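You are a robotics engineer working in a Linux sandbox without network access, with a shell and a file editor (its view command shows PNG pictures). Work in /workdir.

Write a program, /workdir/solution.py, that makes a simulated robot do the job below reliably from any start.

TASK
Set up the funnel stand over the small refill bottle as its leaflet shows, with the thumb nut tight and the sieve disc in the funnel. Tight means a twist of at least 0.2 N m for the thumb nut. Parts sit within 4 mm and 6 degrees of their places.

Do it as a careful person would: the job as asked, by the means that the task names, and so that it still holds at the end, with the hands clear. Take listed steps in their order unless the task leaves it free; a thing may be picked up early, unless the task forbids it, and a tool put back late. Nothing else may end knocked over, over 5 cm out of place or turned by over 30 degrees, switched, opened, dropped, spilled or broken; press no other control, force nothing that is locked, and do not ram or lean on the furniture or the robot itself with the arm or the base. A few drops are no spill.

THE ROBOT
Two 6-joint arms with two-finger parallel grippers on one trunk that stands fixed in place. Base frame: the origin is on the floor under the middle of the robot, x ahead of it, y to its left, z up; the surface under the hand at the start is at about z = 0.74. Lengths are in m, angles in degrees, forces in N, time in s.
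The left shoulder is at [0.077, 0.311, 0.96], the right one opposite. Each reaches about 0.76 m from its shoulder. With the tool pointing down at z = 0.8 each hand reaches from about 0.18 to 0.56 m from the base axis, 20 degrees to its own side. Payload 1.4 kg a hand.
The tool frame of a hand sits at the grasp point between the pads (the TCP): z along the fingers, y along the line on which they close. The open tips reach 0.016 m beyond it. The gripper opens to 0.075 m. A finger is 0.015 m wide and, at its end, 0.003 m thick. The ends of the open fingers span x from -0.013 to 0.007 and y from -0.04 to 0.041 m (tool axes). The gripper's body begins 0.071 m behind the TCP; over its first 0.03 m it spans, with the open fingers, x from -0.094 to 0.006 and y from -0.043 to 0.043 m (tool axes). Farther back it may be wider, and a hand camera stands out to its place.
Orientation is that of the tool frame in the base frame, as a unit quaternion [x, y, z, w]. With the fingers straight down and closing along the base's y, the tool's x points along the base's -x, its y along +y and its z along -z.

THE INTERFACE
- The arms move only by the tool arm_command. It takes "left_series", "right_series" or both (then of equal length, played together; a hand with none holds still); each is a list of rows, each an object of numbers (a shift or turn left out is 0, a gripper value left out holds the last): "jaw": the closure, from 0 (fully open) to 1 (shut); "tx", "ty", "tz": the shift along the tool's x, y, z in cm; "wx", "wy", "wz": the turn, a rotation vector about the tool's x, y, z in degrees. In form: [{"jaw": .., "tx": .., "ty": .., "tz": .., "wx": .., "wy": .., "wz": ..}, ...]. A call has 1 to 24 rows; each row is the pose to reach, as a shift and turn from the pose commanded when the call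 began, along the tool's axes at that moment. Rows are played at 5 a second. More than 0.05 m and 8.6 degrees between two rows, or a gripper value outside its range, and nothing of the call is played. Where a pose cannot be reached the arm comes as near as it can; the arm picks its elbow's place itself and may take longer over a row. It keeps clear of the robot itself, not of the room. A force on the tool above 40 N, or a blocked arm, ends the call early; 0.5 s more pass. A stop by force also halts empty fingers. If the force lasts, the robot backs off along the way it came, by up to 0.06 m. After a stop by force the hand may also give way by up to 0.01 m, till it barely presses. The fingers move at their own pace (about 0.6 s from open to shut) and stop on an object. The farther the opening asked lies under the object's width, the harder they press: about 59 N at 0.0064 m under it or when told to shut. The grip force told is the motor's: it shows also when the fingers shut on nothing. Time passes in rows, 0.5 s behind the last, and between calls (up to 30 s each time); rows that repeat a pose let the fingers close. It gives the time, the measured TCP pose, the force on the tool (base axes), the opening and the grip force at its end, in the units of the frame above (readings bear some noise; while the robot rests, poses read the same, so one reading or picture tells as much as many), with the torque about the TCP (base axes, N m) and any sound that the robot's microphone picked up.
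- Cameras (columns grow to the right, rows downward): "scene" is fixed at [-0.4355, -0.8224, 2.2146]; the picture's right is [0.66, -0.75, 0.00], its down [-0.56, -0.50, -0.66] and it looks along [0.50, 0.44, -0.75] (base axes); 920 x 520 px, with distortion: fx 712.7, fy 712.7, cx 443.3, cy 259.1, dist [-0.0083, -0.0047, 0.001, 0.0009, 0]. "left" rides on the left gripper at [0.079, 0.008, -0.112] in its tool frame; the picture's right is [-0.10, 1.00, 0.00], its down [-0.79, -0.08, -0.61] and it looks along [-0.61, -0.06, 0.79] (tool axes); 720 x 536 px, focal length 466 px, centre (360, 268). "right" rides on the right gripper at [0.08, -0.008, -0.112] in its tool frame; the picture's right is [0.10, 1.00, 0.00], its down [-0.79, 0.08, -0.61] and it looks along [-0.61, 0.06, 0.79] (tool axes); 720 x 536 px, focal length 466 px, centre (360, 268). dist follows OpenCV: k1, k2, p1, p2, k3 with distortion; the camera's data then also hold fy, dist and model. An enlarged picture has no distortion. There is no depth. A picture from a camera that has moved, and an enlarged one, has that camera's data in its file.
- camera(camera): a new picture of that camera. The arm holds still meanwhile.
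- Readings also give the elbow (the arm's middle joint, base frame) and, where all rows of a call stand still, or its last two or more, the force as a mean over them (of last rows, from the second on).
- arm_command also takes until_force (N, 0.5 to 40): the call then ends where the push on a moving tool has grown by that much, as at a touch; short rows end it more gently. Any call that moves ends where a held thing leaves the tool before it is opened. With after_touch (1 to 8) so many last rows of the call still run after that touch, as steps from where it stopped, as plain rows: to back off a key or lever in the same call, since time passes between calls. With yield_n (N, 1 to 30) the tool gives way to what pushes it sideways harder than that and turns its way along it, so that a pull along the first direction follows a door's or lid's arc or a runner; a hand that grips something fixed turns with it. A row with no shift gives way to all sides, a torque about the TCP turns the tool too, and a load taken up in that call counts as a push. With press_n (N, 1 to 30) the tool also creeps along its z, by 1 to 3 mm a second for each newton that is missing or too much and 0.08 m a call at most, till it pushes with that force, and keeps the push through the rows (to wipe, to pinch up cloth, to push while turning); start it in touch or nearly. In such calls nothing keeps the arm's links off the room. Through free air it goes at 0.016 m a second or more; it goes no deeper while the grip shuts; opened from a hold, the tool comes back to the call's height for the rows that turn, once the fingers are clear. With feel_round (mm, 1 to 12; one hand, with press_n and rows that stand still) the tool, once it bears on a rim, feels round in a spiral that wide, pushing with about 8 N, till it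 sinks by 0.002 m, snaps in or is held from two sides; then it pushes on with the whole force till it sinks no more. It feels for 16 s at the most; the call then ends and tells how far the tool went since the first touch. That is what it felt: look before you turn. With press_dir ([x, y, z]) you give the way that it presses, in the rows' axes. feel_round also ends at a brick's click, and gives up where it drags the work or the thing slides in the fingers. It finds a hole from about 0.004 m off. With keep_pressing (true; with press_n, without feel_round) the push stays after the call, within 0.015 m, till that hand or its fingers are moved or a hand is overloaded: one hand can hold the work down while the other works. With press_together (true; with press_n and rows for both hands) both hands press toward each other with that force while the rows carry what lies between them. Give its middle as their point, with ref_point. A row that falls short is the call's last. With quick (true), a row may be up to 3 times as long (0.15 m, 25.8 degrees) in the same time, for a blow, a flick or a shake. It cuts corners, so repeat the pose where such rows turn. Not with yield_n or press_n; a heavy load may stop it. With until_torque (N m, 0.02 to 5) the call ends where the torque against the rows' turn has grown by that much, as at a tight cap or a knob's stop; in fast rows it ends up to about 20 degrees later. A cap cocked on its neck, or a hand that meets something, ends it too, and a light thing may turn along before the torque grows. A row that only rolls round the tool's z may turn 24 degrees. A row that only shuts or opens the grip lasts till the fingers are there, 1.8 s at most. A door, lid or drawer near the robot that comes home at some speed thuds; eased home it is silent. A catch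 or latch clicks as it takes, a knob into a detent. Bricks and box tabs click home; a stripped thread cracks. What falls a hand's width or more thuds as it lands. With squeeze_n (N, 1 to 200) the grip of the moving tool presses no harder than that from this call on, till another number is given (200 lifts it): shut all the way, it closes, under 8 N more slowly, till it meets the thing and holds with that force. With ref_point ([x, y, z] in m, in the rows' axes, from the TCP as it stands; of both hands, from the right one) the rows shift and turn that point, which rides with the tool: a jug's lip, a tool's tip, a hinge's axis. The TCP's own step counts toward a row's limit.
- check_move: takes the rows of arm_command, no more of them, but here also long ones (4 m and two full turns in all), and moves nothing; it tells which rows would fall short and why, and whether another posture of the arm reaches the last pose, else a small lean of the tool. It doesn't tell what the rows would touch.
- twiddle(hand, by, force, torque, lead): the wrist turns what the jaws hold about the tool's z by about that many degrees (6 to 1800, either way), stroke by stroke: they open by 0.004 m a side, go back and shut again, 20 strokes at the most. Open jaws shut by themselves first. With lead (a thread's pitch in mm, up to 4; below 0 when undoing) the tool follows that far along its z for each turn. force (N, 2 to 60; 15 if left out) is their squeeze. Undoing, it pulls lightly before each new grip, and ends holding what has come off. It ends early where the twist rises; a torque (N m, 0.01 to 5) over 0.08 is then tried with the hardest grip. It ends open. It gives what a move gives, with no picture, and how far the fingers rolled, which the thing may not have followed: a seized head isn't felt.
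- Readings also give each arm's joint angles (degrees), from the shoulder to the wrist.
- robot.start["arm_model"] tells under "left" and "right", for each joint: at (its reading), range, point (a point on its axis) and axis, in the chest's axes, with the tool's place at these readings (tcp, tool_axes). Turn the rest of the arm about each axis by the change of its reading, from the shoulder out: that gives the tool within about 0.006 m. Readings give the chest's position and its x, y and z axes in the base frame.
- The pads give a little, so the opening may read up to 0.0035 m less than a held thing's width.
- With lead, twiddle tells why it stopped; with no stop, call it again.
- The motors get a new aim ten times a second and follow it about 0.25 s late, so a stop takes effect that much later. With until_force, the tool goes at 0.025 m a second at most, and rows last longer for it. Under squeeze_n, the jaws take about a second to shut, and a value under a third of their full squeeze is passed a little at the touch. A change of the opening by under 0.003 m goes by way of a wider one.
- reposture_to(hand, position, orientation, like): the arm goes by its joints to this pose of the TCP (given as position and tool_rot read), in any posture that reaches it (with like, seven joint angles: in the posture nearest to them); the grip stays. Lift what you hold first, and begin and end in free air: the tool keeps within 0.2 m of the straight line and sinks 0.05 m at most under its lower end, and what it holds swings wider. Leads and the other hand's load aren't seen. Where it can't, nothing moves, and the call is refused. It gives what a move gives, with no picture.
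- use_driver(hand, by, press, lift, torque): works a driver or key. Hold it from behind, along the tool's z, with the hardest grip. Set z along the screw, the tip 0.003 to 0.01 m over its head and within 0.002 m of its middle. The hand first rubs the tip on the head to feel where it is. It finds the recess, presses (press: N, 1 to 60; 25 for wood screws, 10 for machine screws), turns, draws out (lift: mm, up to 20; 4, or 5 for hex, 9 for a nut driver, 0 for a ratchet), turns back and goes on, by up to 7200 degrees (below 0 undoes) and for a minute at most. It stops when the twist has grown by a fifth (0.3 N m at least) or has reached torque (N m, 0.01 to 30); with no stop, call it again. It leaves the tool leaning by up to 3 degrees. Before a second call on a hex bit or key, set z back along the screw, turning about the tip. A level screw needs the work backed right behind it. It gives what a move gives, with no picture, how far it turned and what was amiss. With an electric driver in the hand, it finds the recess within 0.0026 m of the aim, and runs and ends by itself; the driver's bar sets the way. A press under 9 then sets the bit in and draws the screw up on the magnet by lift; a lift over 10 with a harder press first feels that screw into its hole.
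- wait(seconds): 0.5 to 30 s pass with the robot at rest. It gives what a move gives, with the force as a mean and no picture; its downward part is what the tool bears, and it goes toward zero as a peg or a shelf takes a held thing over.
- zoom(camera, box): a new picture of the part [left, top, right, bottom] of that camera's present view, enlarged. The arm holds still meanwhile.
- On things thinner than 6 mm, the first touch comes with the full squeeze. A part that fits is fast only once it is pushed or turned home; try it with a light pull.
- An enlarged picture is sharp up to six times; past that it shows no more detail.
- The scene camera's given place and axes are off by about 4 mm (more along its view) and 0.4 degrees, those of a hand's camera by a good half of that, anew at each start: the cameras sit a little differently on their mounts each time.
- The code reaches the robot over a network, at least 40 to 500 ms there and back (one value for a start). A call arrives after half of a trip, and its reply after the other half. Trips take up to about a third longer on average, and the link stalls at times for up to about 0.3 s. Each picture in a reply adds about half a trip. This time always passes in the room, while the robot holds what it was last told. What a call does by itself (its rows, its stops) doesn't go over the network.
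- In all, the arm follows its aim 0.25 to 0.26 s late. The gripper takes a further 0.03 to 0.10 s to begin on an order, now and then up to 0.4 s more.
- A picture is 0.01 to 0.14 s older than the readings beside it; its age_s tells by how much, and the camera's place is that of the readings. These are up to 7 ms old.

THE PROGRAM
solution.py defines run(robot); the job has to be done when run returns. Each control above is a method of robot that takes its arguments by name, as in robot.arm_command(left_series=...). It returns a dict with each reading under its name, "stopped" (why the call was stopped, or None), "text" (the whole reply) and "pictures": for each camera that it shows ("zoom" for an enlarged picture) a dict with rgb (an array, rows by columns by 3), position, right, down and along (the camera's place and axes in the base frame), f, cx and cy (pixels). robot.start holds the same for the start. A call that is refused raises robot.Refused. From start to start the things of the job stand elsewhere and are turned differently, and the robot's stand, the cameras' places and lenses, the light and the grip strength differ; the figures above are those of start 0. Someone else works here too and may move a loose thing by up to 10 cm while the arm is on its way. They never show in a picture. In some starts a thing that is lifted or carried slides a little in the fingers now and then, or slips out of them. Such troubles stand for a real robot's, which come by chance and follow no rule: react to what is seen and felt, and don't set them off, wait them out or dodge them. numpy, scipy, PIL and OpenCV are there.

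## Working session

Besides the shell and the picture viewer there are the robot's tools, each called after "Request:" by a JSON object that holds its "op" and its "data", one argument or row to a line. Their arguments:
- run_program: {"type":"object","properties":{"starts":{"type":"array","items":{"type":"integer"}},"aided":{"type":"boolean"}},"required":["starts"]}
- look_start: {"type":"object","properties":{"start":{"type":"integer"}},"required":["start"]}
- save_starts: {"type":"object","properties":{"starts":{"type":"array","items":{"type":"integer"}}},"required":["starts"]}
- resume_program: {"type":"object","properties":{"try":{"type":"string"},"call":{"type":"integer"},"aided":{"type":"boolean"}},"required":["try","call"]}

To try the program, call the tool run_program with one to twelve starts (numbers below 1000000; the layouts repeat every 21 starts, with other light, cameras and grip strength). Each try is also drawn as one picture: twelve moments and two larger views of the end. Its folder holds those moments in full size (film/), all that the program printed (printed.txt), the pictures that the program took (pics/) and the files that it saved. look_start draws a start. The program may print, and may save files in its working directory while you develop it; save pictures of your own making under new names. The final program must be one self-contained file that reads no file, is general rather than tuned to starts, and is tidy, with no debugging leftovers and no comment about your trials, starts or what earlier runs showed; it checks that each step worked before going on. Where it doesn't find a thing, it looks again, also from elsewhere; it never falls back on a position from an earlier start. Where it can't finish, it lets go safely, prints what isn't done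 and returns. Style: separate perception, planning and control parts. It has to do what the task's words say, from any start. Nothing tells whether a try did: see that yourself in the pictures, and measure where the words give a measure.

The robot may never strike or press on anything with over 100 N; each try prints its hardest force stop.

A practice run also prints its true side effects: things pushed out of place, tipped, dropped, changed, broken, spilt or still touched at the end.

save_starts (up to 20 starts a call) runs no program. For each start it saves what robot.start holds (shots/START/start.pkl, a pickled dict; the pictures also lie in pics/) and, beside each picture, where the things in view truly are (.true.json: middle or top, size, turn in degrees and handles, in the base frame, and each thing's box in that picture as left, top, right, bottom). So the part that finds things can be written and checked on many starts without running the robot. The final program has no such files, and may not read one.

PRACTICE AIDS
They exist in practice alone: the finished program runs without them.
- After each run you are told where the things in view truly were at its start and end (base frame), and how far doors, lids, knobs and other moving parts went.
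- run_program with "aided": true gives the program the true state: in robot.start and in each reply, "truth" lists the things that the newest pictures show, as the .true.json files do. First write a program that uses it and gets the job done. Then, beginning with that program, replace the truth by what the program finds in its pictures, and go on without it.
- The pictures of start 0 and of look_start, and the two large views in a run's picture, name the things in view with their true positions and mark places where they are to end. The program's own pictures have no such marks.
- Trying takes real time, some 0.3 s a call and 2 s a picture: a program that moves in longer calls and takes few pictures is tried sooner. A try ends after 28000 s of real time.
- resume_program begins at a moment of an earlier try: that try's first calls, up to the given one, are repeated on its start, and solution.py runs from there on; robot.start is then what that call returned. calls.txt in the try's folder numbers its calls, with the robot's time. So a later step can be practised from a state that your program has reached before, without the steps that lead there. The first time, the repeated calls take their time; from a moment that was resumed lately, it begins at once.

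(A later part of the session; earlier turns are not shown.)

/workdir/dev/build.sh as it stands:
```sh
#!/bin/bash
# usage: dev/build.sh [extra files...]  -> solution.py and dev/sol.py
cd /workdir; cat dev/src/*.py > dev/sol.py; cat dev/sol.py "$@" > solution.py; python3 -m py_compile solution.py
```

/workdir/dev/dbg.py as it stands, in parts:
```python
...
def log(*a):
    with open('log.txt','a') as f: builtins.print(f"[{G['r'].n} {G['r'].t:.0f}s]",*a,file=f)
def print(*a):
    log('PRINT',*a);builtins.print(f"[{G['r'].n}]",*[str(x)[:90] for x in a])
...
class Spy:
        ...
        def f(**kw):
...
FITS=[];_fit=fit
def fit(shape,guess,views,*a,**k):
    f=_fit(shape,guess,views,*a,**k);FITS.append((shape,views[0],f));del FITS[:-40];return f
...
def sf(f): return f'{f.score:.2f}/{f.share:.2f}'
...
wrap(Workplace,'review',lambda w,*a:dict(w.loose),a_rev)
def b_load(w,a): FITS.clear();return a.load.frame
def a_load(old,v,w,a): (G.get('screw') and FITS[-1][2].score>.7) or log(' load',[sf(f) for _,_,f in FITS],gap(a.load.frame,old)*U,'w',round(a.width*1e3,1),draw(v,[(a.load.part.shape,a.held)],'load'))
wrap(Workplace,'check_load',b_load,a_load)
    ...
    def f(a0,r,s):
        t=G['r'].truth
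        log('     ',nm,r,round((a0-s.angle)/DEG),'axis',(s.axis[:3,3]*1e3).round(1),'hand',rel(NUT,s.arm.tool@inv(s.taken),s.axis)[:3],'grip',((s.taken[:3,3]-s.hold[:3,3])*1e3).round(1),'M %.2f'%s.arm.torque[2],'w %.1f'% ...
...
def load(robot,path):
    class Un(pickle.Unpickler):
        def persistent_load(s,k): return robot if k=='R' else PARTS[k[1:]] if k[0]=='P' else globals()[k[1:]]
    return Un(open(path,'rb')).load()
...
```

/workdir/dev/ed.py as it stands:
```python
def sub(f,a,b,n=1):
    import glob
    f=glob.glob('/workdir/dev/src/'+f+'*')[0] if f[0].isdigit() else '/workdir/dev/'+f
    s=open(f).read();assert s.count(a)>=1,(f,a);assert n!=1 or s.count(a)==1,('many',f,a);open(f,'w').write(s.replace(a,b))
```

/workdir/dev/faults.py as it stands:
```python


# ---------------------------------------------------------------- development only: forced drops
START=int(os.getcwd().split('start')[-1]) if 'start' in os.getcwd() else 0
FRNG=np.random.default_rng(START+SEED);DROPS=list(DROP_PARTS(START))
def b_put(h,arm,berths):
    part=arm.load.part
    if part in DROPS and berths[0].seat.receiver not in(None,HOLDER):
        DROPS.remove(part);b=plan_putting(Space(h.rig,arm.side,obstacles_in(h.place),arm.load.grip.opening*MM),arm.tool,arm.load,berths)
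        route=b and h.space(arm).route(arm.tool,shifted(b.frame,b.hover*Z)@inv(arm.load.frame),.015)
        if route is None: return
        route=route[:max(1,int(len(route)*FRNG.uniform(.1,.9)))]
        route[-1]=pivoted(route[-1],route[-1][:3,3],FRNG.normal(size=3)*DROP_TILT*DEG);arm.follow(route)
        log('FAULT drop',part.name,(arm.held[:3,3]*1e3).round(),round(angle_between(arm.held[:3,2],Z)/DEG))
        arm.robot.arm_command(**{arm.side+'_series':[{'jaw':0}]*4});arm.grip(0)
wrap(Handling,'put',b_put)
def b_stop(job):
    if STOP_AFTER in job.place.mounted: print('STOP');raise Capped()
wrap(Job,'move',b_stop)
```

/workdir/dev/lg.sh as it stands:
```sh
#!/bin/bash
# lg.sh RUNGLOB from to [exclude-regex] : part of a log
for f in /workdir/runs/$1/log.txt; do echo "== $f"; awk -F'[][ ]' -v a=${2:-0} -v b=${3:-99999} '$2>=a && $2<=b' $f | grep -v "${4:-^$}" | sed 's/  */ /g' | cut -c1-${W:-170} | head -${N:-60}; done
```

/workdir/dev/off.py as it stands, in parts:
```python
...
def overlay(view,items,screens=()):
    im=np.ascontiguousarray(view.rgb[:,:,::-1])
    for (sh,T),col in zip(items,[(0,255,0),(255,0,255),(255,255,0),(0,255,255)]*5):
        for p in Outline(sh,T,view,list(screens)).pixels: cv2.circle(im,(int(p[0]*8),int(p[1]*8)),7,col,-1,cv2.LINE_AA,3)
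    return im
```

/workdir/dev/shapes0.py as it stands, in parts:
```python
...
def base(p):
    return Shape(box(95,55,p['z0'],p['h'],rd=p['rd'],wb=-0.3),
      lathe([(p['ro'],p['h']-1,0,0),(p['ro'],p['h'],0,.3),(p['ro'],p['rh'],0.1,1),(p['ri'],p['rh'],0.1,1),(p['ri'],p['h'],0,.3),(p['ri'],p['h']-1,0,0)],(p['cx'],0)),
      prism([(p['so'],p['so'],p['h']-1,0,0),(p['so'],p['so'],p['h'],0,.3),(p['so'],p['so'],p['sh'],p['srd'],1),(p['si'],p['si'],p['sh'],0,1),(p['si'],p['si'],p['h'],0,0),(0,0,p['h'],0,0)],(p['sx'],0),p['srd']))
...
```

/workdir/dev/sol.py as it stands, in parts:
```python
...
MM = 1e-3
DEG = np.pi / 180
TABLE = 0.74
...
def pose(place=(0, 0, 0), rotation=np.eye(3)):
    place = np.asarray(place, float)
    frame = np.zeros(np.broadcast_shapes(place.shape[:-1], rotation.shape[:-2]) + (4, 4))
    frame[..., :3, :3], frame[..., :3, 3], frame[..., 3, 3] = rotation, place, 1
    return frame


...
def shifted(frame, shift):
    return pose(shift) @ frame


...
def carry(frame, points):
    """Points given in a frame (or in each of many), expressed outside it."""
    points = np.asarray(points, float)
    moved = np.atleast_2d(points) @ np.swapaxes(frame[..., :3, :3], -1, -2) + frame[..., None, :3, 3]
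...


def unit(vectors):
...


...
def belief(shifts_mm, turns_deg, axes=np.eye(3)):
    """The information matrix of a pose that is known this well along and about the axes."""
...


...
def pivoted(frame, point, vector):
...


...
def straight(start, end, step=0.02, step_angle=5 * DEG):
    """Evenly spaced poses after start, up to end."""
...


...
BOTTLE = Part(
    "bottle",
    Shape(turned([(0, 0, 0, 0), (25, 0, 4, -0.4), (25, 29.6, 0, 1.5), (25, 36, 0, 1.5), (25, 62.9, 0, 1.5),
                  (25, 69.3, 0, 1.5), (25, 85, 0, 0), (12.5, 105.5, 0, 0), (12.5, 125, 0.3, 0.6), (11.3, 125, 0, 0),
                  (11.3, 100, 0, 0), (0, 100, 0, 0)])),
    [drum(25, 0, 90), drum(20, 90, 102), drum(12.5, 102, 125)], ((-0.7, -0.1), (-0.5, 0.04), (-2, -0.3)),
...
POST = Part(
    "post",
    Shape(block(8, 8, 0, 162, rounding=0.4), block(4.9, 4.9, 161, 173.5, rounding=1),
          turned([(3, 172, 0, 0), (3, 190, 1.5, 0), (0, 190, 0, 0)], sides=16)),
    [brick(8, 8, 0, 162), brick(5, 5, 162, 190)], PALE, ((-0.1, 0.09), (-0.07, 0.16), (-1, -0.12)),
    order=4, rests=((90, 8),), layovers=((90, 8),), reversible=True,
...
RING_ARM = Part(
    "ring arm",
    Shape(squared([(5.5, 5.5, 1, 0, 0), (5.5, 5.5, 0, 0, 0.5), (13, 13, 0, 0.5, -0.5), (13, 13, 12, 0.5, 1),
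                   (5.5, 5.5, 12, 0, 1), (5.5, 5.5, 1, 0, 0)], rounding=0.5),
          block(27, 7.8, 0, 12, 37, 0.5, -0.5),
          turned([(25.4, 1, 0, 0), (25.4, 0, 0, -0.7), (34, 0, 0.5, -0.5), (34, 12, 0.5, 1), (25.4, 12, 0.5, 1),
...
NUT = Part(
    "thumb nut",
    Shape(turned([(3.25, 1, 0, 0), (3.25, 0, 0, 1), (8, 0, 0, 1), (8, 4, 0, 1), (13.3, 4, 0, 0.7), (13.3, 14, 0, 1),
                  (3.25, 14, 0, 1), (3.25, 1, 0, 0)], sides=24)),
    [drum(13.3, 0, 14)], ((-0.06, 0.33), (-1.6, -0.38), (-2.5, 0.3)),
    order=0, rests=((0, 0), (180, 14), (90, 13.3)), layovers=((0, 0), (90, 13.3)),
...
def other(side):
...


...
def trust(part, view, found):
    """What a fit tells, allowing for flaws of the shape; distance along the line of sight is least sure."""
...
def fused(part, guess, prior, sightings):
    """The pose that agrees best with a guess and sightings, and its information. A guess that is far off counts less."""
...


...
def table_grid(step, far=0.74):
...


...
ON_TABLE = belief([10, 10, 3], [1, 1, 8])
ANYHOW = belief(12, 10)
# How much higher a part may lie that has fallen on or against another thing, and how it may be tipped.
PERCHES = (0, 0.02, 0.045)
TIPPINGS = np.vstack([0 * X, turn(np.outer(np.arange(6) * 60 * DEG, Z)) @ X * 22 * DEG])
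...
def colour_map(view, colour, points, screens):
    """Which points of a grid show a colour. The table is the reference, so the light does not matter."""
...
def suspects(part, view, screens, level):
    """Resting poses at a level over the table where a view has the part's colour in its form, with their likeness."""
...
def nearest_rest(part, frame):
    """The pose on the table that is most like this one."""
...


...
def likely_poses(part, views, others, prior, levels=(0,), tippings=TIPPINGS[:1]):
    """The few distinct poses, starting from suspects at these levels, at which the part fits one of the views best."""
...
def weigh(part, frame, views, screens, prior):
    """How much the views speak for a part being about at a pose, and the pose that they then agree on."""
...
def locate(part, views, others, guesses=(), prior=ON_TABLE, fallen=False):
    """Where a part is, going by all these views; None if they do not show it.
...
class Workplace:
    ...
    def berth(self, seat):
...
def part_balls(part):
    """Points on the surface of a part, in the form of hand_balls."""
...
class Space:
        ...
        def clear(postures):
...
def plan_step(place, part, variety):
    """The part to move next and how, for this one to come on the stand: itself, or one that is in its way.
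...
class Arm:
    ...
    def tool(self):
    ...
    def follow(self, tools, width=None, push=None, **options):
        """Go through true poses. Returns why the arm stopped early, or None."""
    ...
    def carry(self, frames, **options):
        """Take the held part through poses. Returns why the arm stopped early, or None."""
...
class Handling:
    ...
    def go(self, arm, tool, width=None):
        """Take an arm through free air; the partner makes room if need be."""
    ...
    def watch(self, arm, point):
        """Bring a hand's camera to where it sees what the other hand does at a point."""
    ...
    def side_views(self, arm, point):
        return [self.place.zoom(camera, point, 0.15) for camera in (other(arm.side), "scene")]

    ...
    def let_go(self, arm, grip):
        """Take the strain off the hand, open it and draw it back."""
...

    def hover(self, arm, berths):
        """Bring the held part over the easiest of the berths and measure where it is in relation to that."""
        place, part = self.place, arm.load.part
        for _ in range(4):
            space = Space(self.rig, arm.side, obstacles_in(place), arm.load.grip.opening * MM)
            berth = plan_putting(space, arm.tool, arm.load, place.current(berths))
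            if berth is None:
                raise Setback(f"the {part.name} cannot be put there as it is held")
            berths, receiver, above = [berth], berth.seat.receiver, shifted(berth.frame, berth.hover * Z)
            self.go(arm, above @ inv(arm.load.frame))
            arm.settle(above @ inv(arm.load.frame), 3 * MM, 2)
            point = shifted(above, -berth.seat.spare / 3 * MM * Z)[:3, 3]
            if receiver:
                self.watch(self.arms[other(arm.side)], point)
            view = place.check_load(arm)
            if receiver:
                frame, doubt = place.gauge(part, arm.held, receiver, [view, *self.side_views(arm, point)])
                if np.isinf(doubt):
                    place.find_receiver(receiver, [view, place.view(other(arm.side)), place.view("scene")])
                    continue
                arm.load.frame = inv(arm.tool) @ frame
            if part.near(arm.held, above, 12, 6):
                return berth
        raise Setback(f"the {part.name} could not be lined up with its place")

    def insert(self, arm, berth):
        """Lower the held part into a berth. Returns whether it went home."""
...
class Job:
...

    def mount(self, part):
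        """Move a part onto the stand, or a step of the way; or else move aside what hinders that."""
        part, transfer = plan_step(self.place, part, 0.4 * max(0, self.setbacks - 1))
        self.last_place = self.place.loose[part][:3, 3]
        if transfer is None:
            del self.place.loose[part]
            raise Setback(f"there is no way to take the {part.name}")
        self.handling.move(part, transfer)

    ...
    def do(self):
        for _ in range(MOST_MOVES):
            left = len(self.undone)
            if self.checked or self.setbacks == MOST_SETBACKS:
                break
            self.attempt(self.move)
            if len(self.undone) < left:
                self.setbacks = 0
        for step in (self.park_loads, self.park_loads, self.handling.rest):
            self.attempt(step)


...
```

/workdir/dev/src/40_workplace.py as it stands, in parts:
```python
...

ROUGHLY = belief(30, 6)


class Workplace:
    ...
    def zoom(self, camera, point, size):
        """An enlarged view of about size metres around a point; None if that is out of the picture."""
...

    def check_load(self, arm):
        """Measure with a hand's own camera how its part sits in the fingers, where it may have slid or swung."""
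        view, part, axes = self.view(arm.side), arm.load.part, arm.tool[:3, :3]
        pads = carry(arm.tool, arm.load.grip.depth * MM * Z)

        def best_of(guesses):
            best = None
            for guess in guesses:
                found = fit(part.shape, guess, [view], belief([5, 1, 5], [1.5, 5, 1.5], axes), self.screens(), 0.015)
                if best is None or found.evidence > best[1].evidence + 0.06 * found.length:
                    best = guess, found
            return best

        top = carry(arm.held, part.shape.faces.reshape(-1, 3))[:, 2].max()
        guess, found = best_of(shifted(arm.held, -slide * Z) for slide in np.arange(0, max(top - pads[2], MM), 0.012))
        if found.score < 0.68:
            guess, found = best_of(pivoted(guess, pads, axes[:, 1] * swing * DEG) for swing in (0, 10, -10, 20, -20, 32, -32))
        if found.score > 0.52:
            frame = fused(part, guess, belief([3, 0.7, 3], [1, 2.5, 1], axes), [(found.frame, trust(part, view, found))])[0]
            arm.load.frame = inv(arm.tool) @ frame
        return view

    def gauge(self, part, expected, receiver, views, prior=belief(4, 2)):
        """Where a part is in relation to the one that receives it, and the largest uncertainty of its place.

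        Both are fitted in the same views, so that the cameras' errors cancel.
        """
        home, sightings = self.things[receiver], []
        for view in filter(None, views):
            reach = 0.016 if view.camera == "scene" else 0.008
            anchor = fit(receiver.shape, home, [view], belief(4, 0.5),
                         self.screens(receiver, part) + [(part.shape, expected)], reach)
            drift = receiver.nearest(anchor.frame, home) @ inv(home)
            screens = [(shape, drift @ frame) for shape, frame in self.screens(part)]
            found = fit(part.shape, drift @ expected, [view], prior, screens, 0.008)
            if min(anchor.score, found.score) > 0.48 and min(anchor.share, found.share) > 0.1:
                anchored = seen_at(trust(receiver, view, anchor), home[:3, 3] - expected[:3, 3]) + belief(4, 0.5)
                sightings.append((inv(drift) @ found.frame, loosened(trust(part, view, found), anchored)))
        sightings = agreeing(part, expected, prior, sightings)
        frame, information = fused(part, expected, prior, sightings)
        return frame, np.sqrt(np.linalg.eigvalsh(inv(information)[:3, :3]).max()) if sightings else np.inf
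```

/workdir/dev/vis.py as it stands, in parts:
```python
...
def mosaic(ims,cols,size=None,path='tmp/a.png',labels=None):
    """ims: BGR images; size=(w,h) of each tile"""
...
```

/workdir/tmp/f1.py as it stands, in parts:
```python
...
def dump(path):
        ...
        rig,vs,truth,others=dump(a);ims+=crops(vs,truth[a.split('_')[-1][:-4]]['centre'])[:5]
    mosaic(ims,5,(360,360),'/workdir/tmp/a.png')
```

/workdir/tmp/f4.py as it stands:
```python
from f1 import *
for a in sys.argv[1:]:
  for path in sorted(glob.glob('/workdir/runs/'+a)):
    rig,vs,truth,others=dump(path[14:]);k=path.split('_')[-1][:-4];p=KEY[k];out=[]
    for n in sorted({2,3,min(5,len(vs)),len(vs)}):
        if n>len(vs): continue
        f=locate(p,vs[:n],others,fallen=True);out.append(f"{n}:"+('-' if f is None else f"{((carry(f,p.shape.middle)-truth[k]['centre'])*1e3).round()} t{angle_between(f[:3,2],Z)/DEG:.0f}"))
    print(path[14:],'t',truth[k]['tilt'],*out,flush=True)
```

```bash
cd /workdir; cp -r dev/src tmp/src_034b; python3 - <<'E'
import sys;sys.path.insert(0,'dev')
from ed import sub
s=open('dev/src/40_workplace.py').read()
a=s.index('    def check_load(self, arm):');b=s.index('    def gauge(')
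new='''    def check_load(self, arm, witnesses=()):
        """Measure with a hand's own camera how its part sits in the fingers, where it may have slid or swung.

        Witnesses are views from the side. They choose between poses that look alike from the hand.
        """
        view, part, axes, screens = self.view(arm.side), arm.load.part, arm.tool[:3, :3], self.screens()
        pads = carry(arm.tool, arm.load.grip.depth * MM * Z)

        def best_of(guesses):
            best, most = None, -np.inf
            for guess in guesses:
                own = fit(part.shape, guess, [view], belief([5, 1, 5], [1.5, 5, 1.5], axes), screens, 0.015)
                fits = [own, *(fit(part.shape, own.frame, [side], belief(4, 1), screens, 0.01) for side in witnesses)]
                evidence, length = np.sum([(found.evidence, found.length) for found in fits], 0)
                if evidence > most + 0.06 * length:
                    best, most = (guess, own), evidence
            return best

        play = carry(arm.held, part.shape.faces.reshape(-1, 3))[:, 2].max() - pads[2]
        guess, found = best_of(shifted(arm.held, -slip * Z) for slip in np.arange(0, max(play, MM), 0.012))
        if found.score < (0.68 if witnesses else 0.45):
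            guess, found = best_of(pivoted(guess, pads, axes[:, 1] * swing * DEG) for swing in SWINGS)
        if found.score > 0.52:
            sightings = [(found.frame, trust(part, view, found))]
            arm.load.frame = inv(arm.tool) @ fused(part, guess, belief([3, 0.7, 3], [1, 2.5, 1], axes), sightings)[0]
        return view

'''
open('dev/src/40_workplace.py','w').write(s[:a]+new+s[b:])
sub('40','ROUGHLY = belief(30, 6)\n','ROUGHLY = belief(30, 6)\nSWINGS = 0, 10, -10, 20, -20, 32, -32       # degrees by which a held part may have turned about the pads\n')
sub('40','for view in filter(None, views):','for view in views:')
sub('70','''        return [self.place.zoom(camera, point, 0.15) for camera in (other(arm.side), "scene")]''','''        """Enlarged views of a point from the partner hand and the scene camera, as far as they show it."""
        return list(filter(None, (self.place.zoom(camera, point, 0.15) for camera in (other(arm.side), "scene"))))''')
sub('70','''            if receiver:
                self.watch(self.arms[other(arm.side)], point)
            view = place.check_load(arm)
            if receiver:
                frame, doubt = place.gauge(part, arm.held, receiver, [view, *self.side_views(arm, point)])
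''','''            if receiver:
                self.watch(self.arms[other(arm.side)], point)
            witnesses = self.side_views(arm, point)
            view = place.check_load(arm, witnesses)
            if receiver:
                frame, doubt = place.gauge(part, arm.held, receiver, [view, *witnesses])
''')
sub('70','''    def hover(self, arm, berths):''','''    def set_down(self, arm):
        """For a part that has no berth to go to: lower it until it touches, and let go."""
        height = carry(arm.held, part_balls(arm.load.part)[:, :3])[:, 2].min() - TABLE
        grip = arm.load.grip
        arm.follow(straight(arm.tool, shifted(arm.tool, -height * Z), 0.01), until_force=10)
        self.let_go(arm, grip)

    def hover(self, arm, berths):''')
sub('80','''    def mount(self, part):''','''    def release_loads(self):
        for arm in self.arms:
            if arm.load:
                self.handling.set_down(arm)

    def mount(self, part):''')
sub('80','(self.park_loads, self.park_loads, self.handling.rest)','(self.park_loads, self.park_loads, self.release_loads, self.handling.rest)')
sub('32','PERCHES = (0, 0.02, 0.045)','PERCHES = (0, 0.02)')
sub('dbg.py',"def b_load(w,a): FITS.clear();return a.load.frame","def b_load(w,a,*x): FITS.clear();return a.load.frame")
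sub('dbg.py',"def a_load(old,v,w,a): (G.get('screw') and FITS[-1][2].score>.7) or log(' load',[sf(f) for _,_,f in FITS],","def a_load(old,v,w,a,*x): (G.get('screw') and FITS[-1][2].score>.7) or log(' load',' '.join(('|' if u is v else '')+'%.0f'%(f.score*100) for _,u,f in FITS),")
E
dev/build.sh dev/dbg.py; ls runs/034_start11 | grep -E "job|find"; dev/lg.sh 034_start11 200 330 "carry\|base\|MOVE cpu" | head -40
```

```text
find_166_arm.pkl
find_166_post.pkl
find_209_post.pkl
find_216_post.pkl
find_224_post.pkl
find_260_post.pkl
find_276_post.pkl
find_285_post.pkl
find_294_post.pkl
find_335_post.pkl
find_55_arm.pkl
job0.pkl
job102.pkl
job150.pkl
job166.pkl
job209.pkl
job216.pkl
job224.pkl
job260.pkl
job276.pkl
job285.pkl
job294.pkl
job335.pkl
job352.pkl
job55.pkl
job72.pkl
== /workdir/runs/034_start11/log.txt
[202 531s] find post 9 False False T:[0.568, -0.053, 0.748] y31.0 t90
[207 555s] find post 10 False False T:[0.568, -0.053, 0.748] y31.0 t90
[209 564s] find post 11 False False T:[0.568, -0.053, 0.748] y31.0 t90
[209 564s] PRINT Setback: not found: post.
[213 579s] find post 2 [562. -15. 742.] 99 T:[0.568, -0.053, 0.748] y31.0 t90
[216 591s] examine post 0.52/1.00 0.68/1.00 ('at', [550.0, 4.0, 747.0], 'tilt', 90, 'd', [-11.8, 19.1, 5.0, -4.3, -10.2, -1.3]) T:[0.568, -0.053, 0.748] y31.0 t90 d30
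[216 591s] audit 2 [] [] ['0.70/0.47', '0.92/0.55', '0.79/0.94', '0.86/0.93']
[216 591s] PRINT Setback: there is no way to take the post.
[221 606s] find post 2 [514. 25. 766.] 93 T:[0.568, -0.053, 0.748] y31.0 t90
[224 616s] examine post 0.73/0.63 0.83/0.61 ('at', [533.0, 27.0, 748.0], 'tilt', 90, 'd', [19.1, 2.2, -18.1, -1.8, -2.7, -1.4]) T:[0.568, -0.053, 0.748] y31.0 t90 d31
[224 616s] audit 2 [] [] ['0.70/0.47', '0.92/0.52', '0.79/0.94', '0.84/0.94']
[224 616s] PRINT Setback: there is no way to take the post.
[229 628s] find post 2 False False T:[0.568, -0.053, 0.748] y31.0 t90
[231 634s] find post 3 [525. 24. 790.] 106 T:[0.568, -0.053, 0.748] y31.0 t90
[234 644s] examine post 0.17/0.84 0.25/0.70 NONE T:[0.568, -0.053, 0.748] y31.0 t90 d32
[236 649s] find post 4 [525. 24. 790.] 106 T:[0.568, -0.053, 0.748] y31.0 t90
[238 657s] examine post 0.16/0.84 0.26/0.69 NONE T:[0.568, -0.053, 0.748] y31.0 t90 d33
[241 666s] find post 5 False False T:[0.568, -0.053, 0.748] y31.0 t90
[244 678s] find post 6 False False T:[0.568, -0.053, 0.748] y31.0 t90
[247 691s] find post 7 False False T:[0.568, -0.053, 0.748] y31.0 t90
[251 707s] find post 8 False False T:[0.568, -0.053, 0.748] y31.0 t90
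[255 726s] find post 9 False False T:[0.568, -0.053, 0.748] y31.0 t90
[257 738s] find post 10 False False T:[0.568, -0.053, 0.748] y31.0 t90
[260 754s] find post 11 False False T:[0.568, -0.053, 0.748] y31.0 t90
[260 754s] PRINT Setback: not found: post.
[265 773s] find post 2 False False T:[0.568, -0.053, 0.748] y31.0 t90
[270 787s] find post 3 False False T:[0.568, -0.053, 0.748] y31.0 t90
[273 797s] find post 4 [532. 28. 748.] 90 T:[0.568, -0.053, 0.748] y31.0 t90
[276 807s] examine post 0.76/0.63 0.84/0.62 ('at', [532.0, 29.0, 748.0], 'tilt', 90, 'd', [0.7, 0.6, -0.0, 2.6, -3.7, 0.5]) T:[0.568, -0.053, 0.748] y31.0 t90 d34
[276 807s] audit 4 [] [] ['0.70/0.47', '0.88/0.49', '0.94/0.54', '0.84/0.51', '0.79/0.94', '0.79/0.93', '0.86/0.94', '0.84/0.93']
[276 807s] PRINT Setback: there is no way to take the post.
[281 821s] find post 2 [525. 29. 754.] 91 T:[0.568, -0.053, 0.748] y31.0 t90
[285 836s] examine post 0.81/0.61 0.84/0.59 ('at', [534.0, 27.0, 748.0], 'tilt', 90, 'd', [8.1, -1.5, -5.8, -0.8, -0.7, -0.0]) T:[0.568, -0.053, 0.748] y31.0 t90 d35
[285 836s] audit 2 [] [] ['0.69/0.47', '0.94/0.52', '0.79/0.94', '0.84/0.93']
[285 836s] PRINT Setback: there is no way to take the post.
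[290 850s] find post 2 [534. -5. 763.] 90 T:[0.568, -0.053, 0.748] y31.0 t90
[294 865s] examine post 0.76/0.64 0.86/0.63 ('at', [532.0, 29.0, 748.0], 'tilt', 90, 'd', [-1.8, 34.3, -15.0, 0.5, -1.4, -0.1]) T:[0.568, -0.053, 0.748] y31.0 t90 d36
[294 865s] audit 2 [] [] ['0.70/0.47', '0.93/0.50', '0.79/0.94', '0.86/0.94']
[294 865s] PRINT Setback: there is no way to take the post.
```

```bash
cd /workdir; cat > tmp/p1.py <<'E'
from f1 import *
h,v=load('034_start11/job285.pkl');pl=h.place
rig,vs,truth,others=dump('034_start11/find_285_post.pkl')
f=locate(POST,vs,others,fallen=True);print(f[:3,3]*1e3,f[:3,2]);f=nearest_rest(POST,f);pl.loose[POST]=f
t0=time.time();p,t=plan_step(pl,POST,0);print(p.name,t and (t.side,p.grips.index(t.grip),t.cost,t.berth.frame[:3,3]),time.time()-t0)
print('base',pl.rig.base[:3,3]*1e3,pl.rig.base[:3,0])
E
cd tmp; python3 p1.py
```

```text
[360.4 431.4 757.3] [-1.  -0.  -0.1]
post None 2.591301202774048
base [ 482.1 -102.   740. ] [-0. -1.  0.]
```

```bash
cd /workdir; cat > tmp/p1.py <<'E'
from f1 import *
h,v=load('034_start11/job285.pkl');pl=h.place
rig,vs,truth,others=dump('034_start11/find_285_post.pkl')
f=locate(POST,vs,others,fallen=True);print(f[:3,3]*1e3,f[:3,2])
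mosaic([overlay(v,[(POST.shape,f)]) for v in vs],2,(720,500),'/workdir/tmp/a.png')
c=np.array(truth['post']['centre']);d=np.array([.568-.532,-.053-.028,0]);d=unit(d)
f=pose([.532,.028,.748],np.c_[np.cross(Z,d),Z,d]);pl.loose[POST]=f
t0=time.time();p,t=plan_step(pl,POST,0);print(p.name,t and (t.side,p.grips.index(t.grip),t.cost,t.berth.frame[:3,3]),time.time()-t0)
E
cd tmp; python3 p1.py
```

```text
[360.4 431.4 757.3] [-1.  -0.  -0.1]
post ('left', 2, np.float64(5.221299363728976), array([ 0.2, -0.1,  0.7])) 1.9643003940582275
```

View /workdir/tmp/a.png

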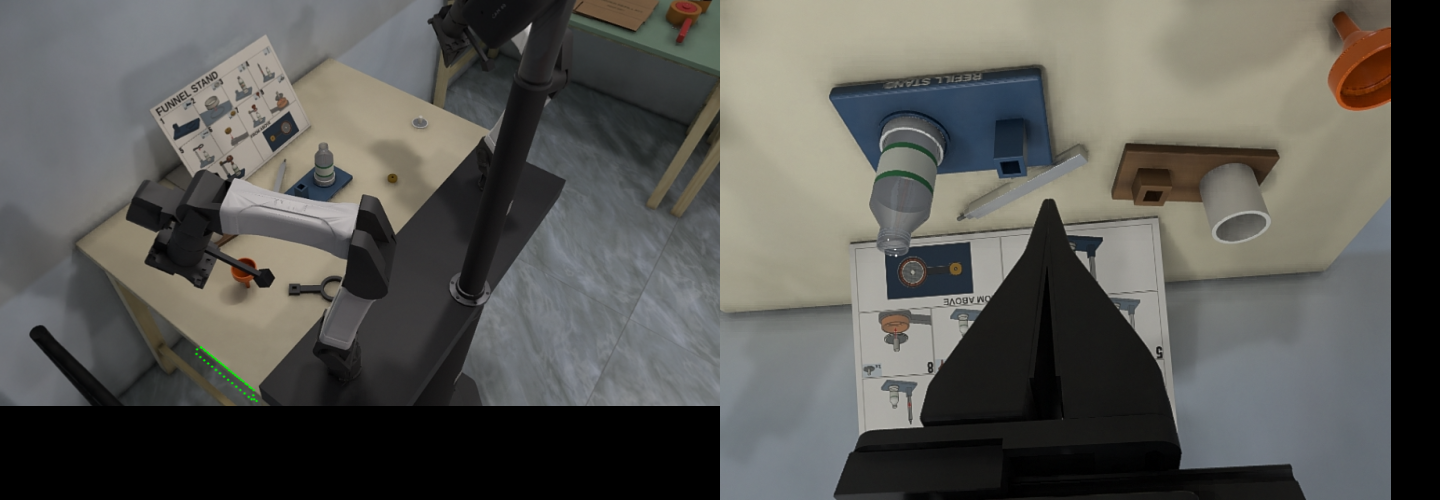

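```bash
cd /workdir; cat > tmp/p2.py <<'E'
from f1 import *
rig,vs,truth,others=dump('034_start11/find_285_post.pkl');p=POST
screens=[(t.shape,f) for t,f in others.items()];c=np.array(truth['post']['centre'])
for v in vs:
    for lv in PERCHES:
        print(v.camera,lv,[(round(float(l),2),((carry(f,p.shape.middle)-c)*1e3).round().tolist()) for l,f in suspects(p,v,screens,lv)])
for args,pr in (((ON_TABLE,),ON_TABLE),((ANYHOW,PERCHES,TIPPINGS),4*ANYHOW)):
    for f in likely_poses(p,vs,others,*args):
        e,g=weigh(p,f,vs,screens,pr);print(((carry(f,p.shape.middle)-c)*1e3).round(),f[:3,2],e)
v=vs[1];step=.002;grid=table_grid(step,.76)+.008*Z
m=np.hstack([colour_map(v,col,grid,screens) for col in (p.colour,p.shade)]);cv2.imwrite('/workdir/tmp/a.png',m*255)
E
cd tmp; python3 p2.py
```

```text
scene 0 [(0.62, [-266.0, -609.0, 0.0]), (0.58, [-254.0, -609.0, 0.0]), (0.61, [92.0, 533.0, 0.0]), (0.6, [86.0, 533.0, 0.0]), (0.53, [-21.0, -609.0, 0.0]), (0.52, [-21.0, -603.0, 0.0]), (0.63, [-219.0, -53.0, 0.0]), (0.62, [-195.0, -35.0, 0.0]), (0.69, [-302.0, 491.0, 0.0]), (0.67, [-290.0, 491.0, 0.0])]
scene 0.02 [(0.61, [92.0, 527.0, 20.0]), (0.61, [86.0, 527.0, 20.0]), (0.53, [-266.0, -591.0, 20.0]), (0.51, [-260.0, -585.0, 20.0]), (0.45, [-33.0, -585.0, 20.0]), (0.45, [-33.0, -579.0, 20.0]), (0.55, [-219.0, -35.0, 20.0]), (0.53, [-207.0, -23.0, 20.0]), (0.63, [80.0, -29.0, 20.0]), (0.62, [80.0, -41.0, 20.0])]
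left 0 [(0.57, [140.0, 473.0, -0.0]), (0.56, [110.0, 461.0, 0.0]), (0.59, [9.0, 7.0, 0.0]), (0.58, [9.0, 7.0, 0.0])]
left 0.02 [(0.61, [146.0, 461.0, 20.0]), (0.61, [104.0, 449.0, 20.0]), (0.48, [86.0, -107.0, 20.0]), (0.48, [86.0, -53.0, 20.0]), (0.52, [86.0, 156.0, 20.0]), (0.49, [86.0, 156.0, 20.0]), (0.48, [86.0, -131.0, 20.0]), (0.48, [86.0, -131.0, 20.0])]
[ 76. -25.   9.] [-0.  1. -0.] 0
[-302.  482.    4.] [-1.  -0.  -0.1] 7.42152658486631
[-306.  481.   -1.] [-1.   0.1  0.3] 0[ WARN:0@2.642] global loadsave.cpp:1063 imwrite_ Unsupported depth image for selected encoder is fallbacked to CV_8U.
```

View /workdir/tmp/a.png

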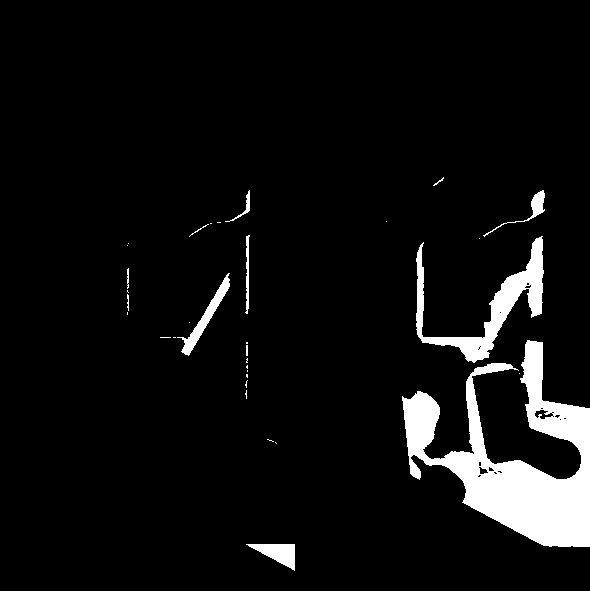

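```bash
cd /workdir; python3 - <<'E'
import sys;sys.path.insert(0,'dev')
from ed import sub
sub('32','[:5 * len(levels) + len(views)]','[:24 // len(levels)]')
E
dev/build.sh dev/dbg.py; cd tmp; ls ../runs/034_*/find_*.pkl | wc -l; time timeout 550 python3 f4.py '034_start11/find_2[0127][469]_post.pkl' '034_start11/find_285_post.pkl' '034_start1[02]/find_*_nut.pkl' 2>&1 | cut -c1-200
```

```text
58
034_start11/find_209_post.pkl t 90 2:[11. -1.  1.] t90
034_start11/find_216_post.pkl t 90 2:[10. -2.  2.] t90
034_start11/find_224_post.pkl t 90 2:[12. -2. -0.] t90 3:[14. -2. -1.] t90 5:[15. -3. -2.] t90 11:[13. -1. -0.] t90
034_start11/find_276_post.pkl t 90 2:[-3. -1. 15.] t96
034_start11/find_285_post.pkl t 90 2:[ 9. -1.  1.] t90
034_start12/find_261_nut.pkl t 180 2:[-1. -2.  1.] t179
034_start12/find_284_nut.pkl t 180 2:[-1. -3.  2.] t179
real	0m38.327s
user	0m38.172s
sys	0m0.393s
```

```bash
cd /workdir; cat > tmp/fa.py <<'E'

DROP_PARTS=lambda s:[(NUT,NUT),(POST,NUT),(NUT,NUT),(POST,NUT),(BOTTLE,NUT),(RING_ARM,NUT)][s%6]
DROP_TILT,STOP_AFTER,SEED=5,NUT,1
E
dev/build.sh dev/dbg.py tmp/fa.py dev/faults.py
```

```text
(no output)
```

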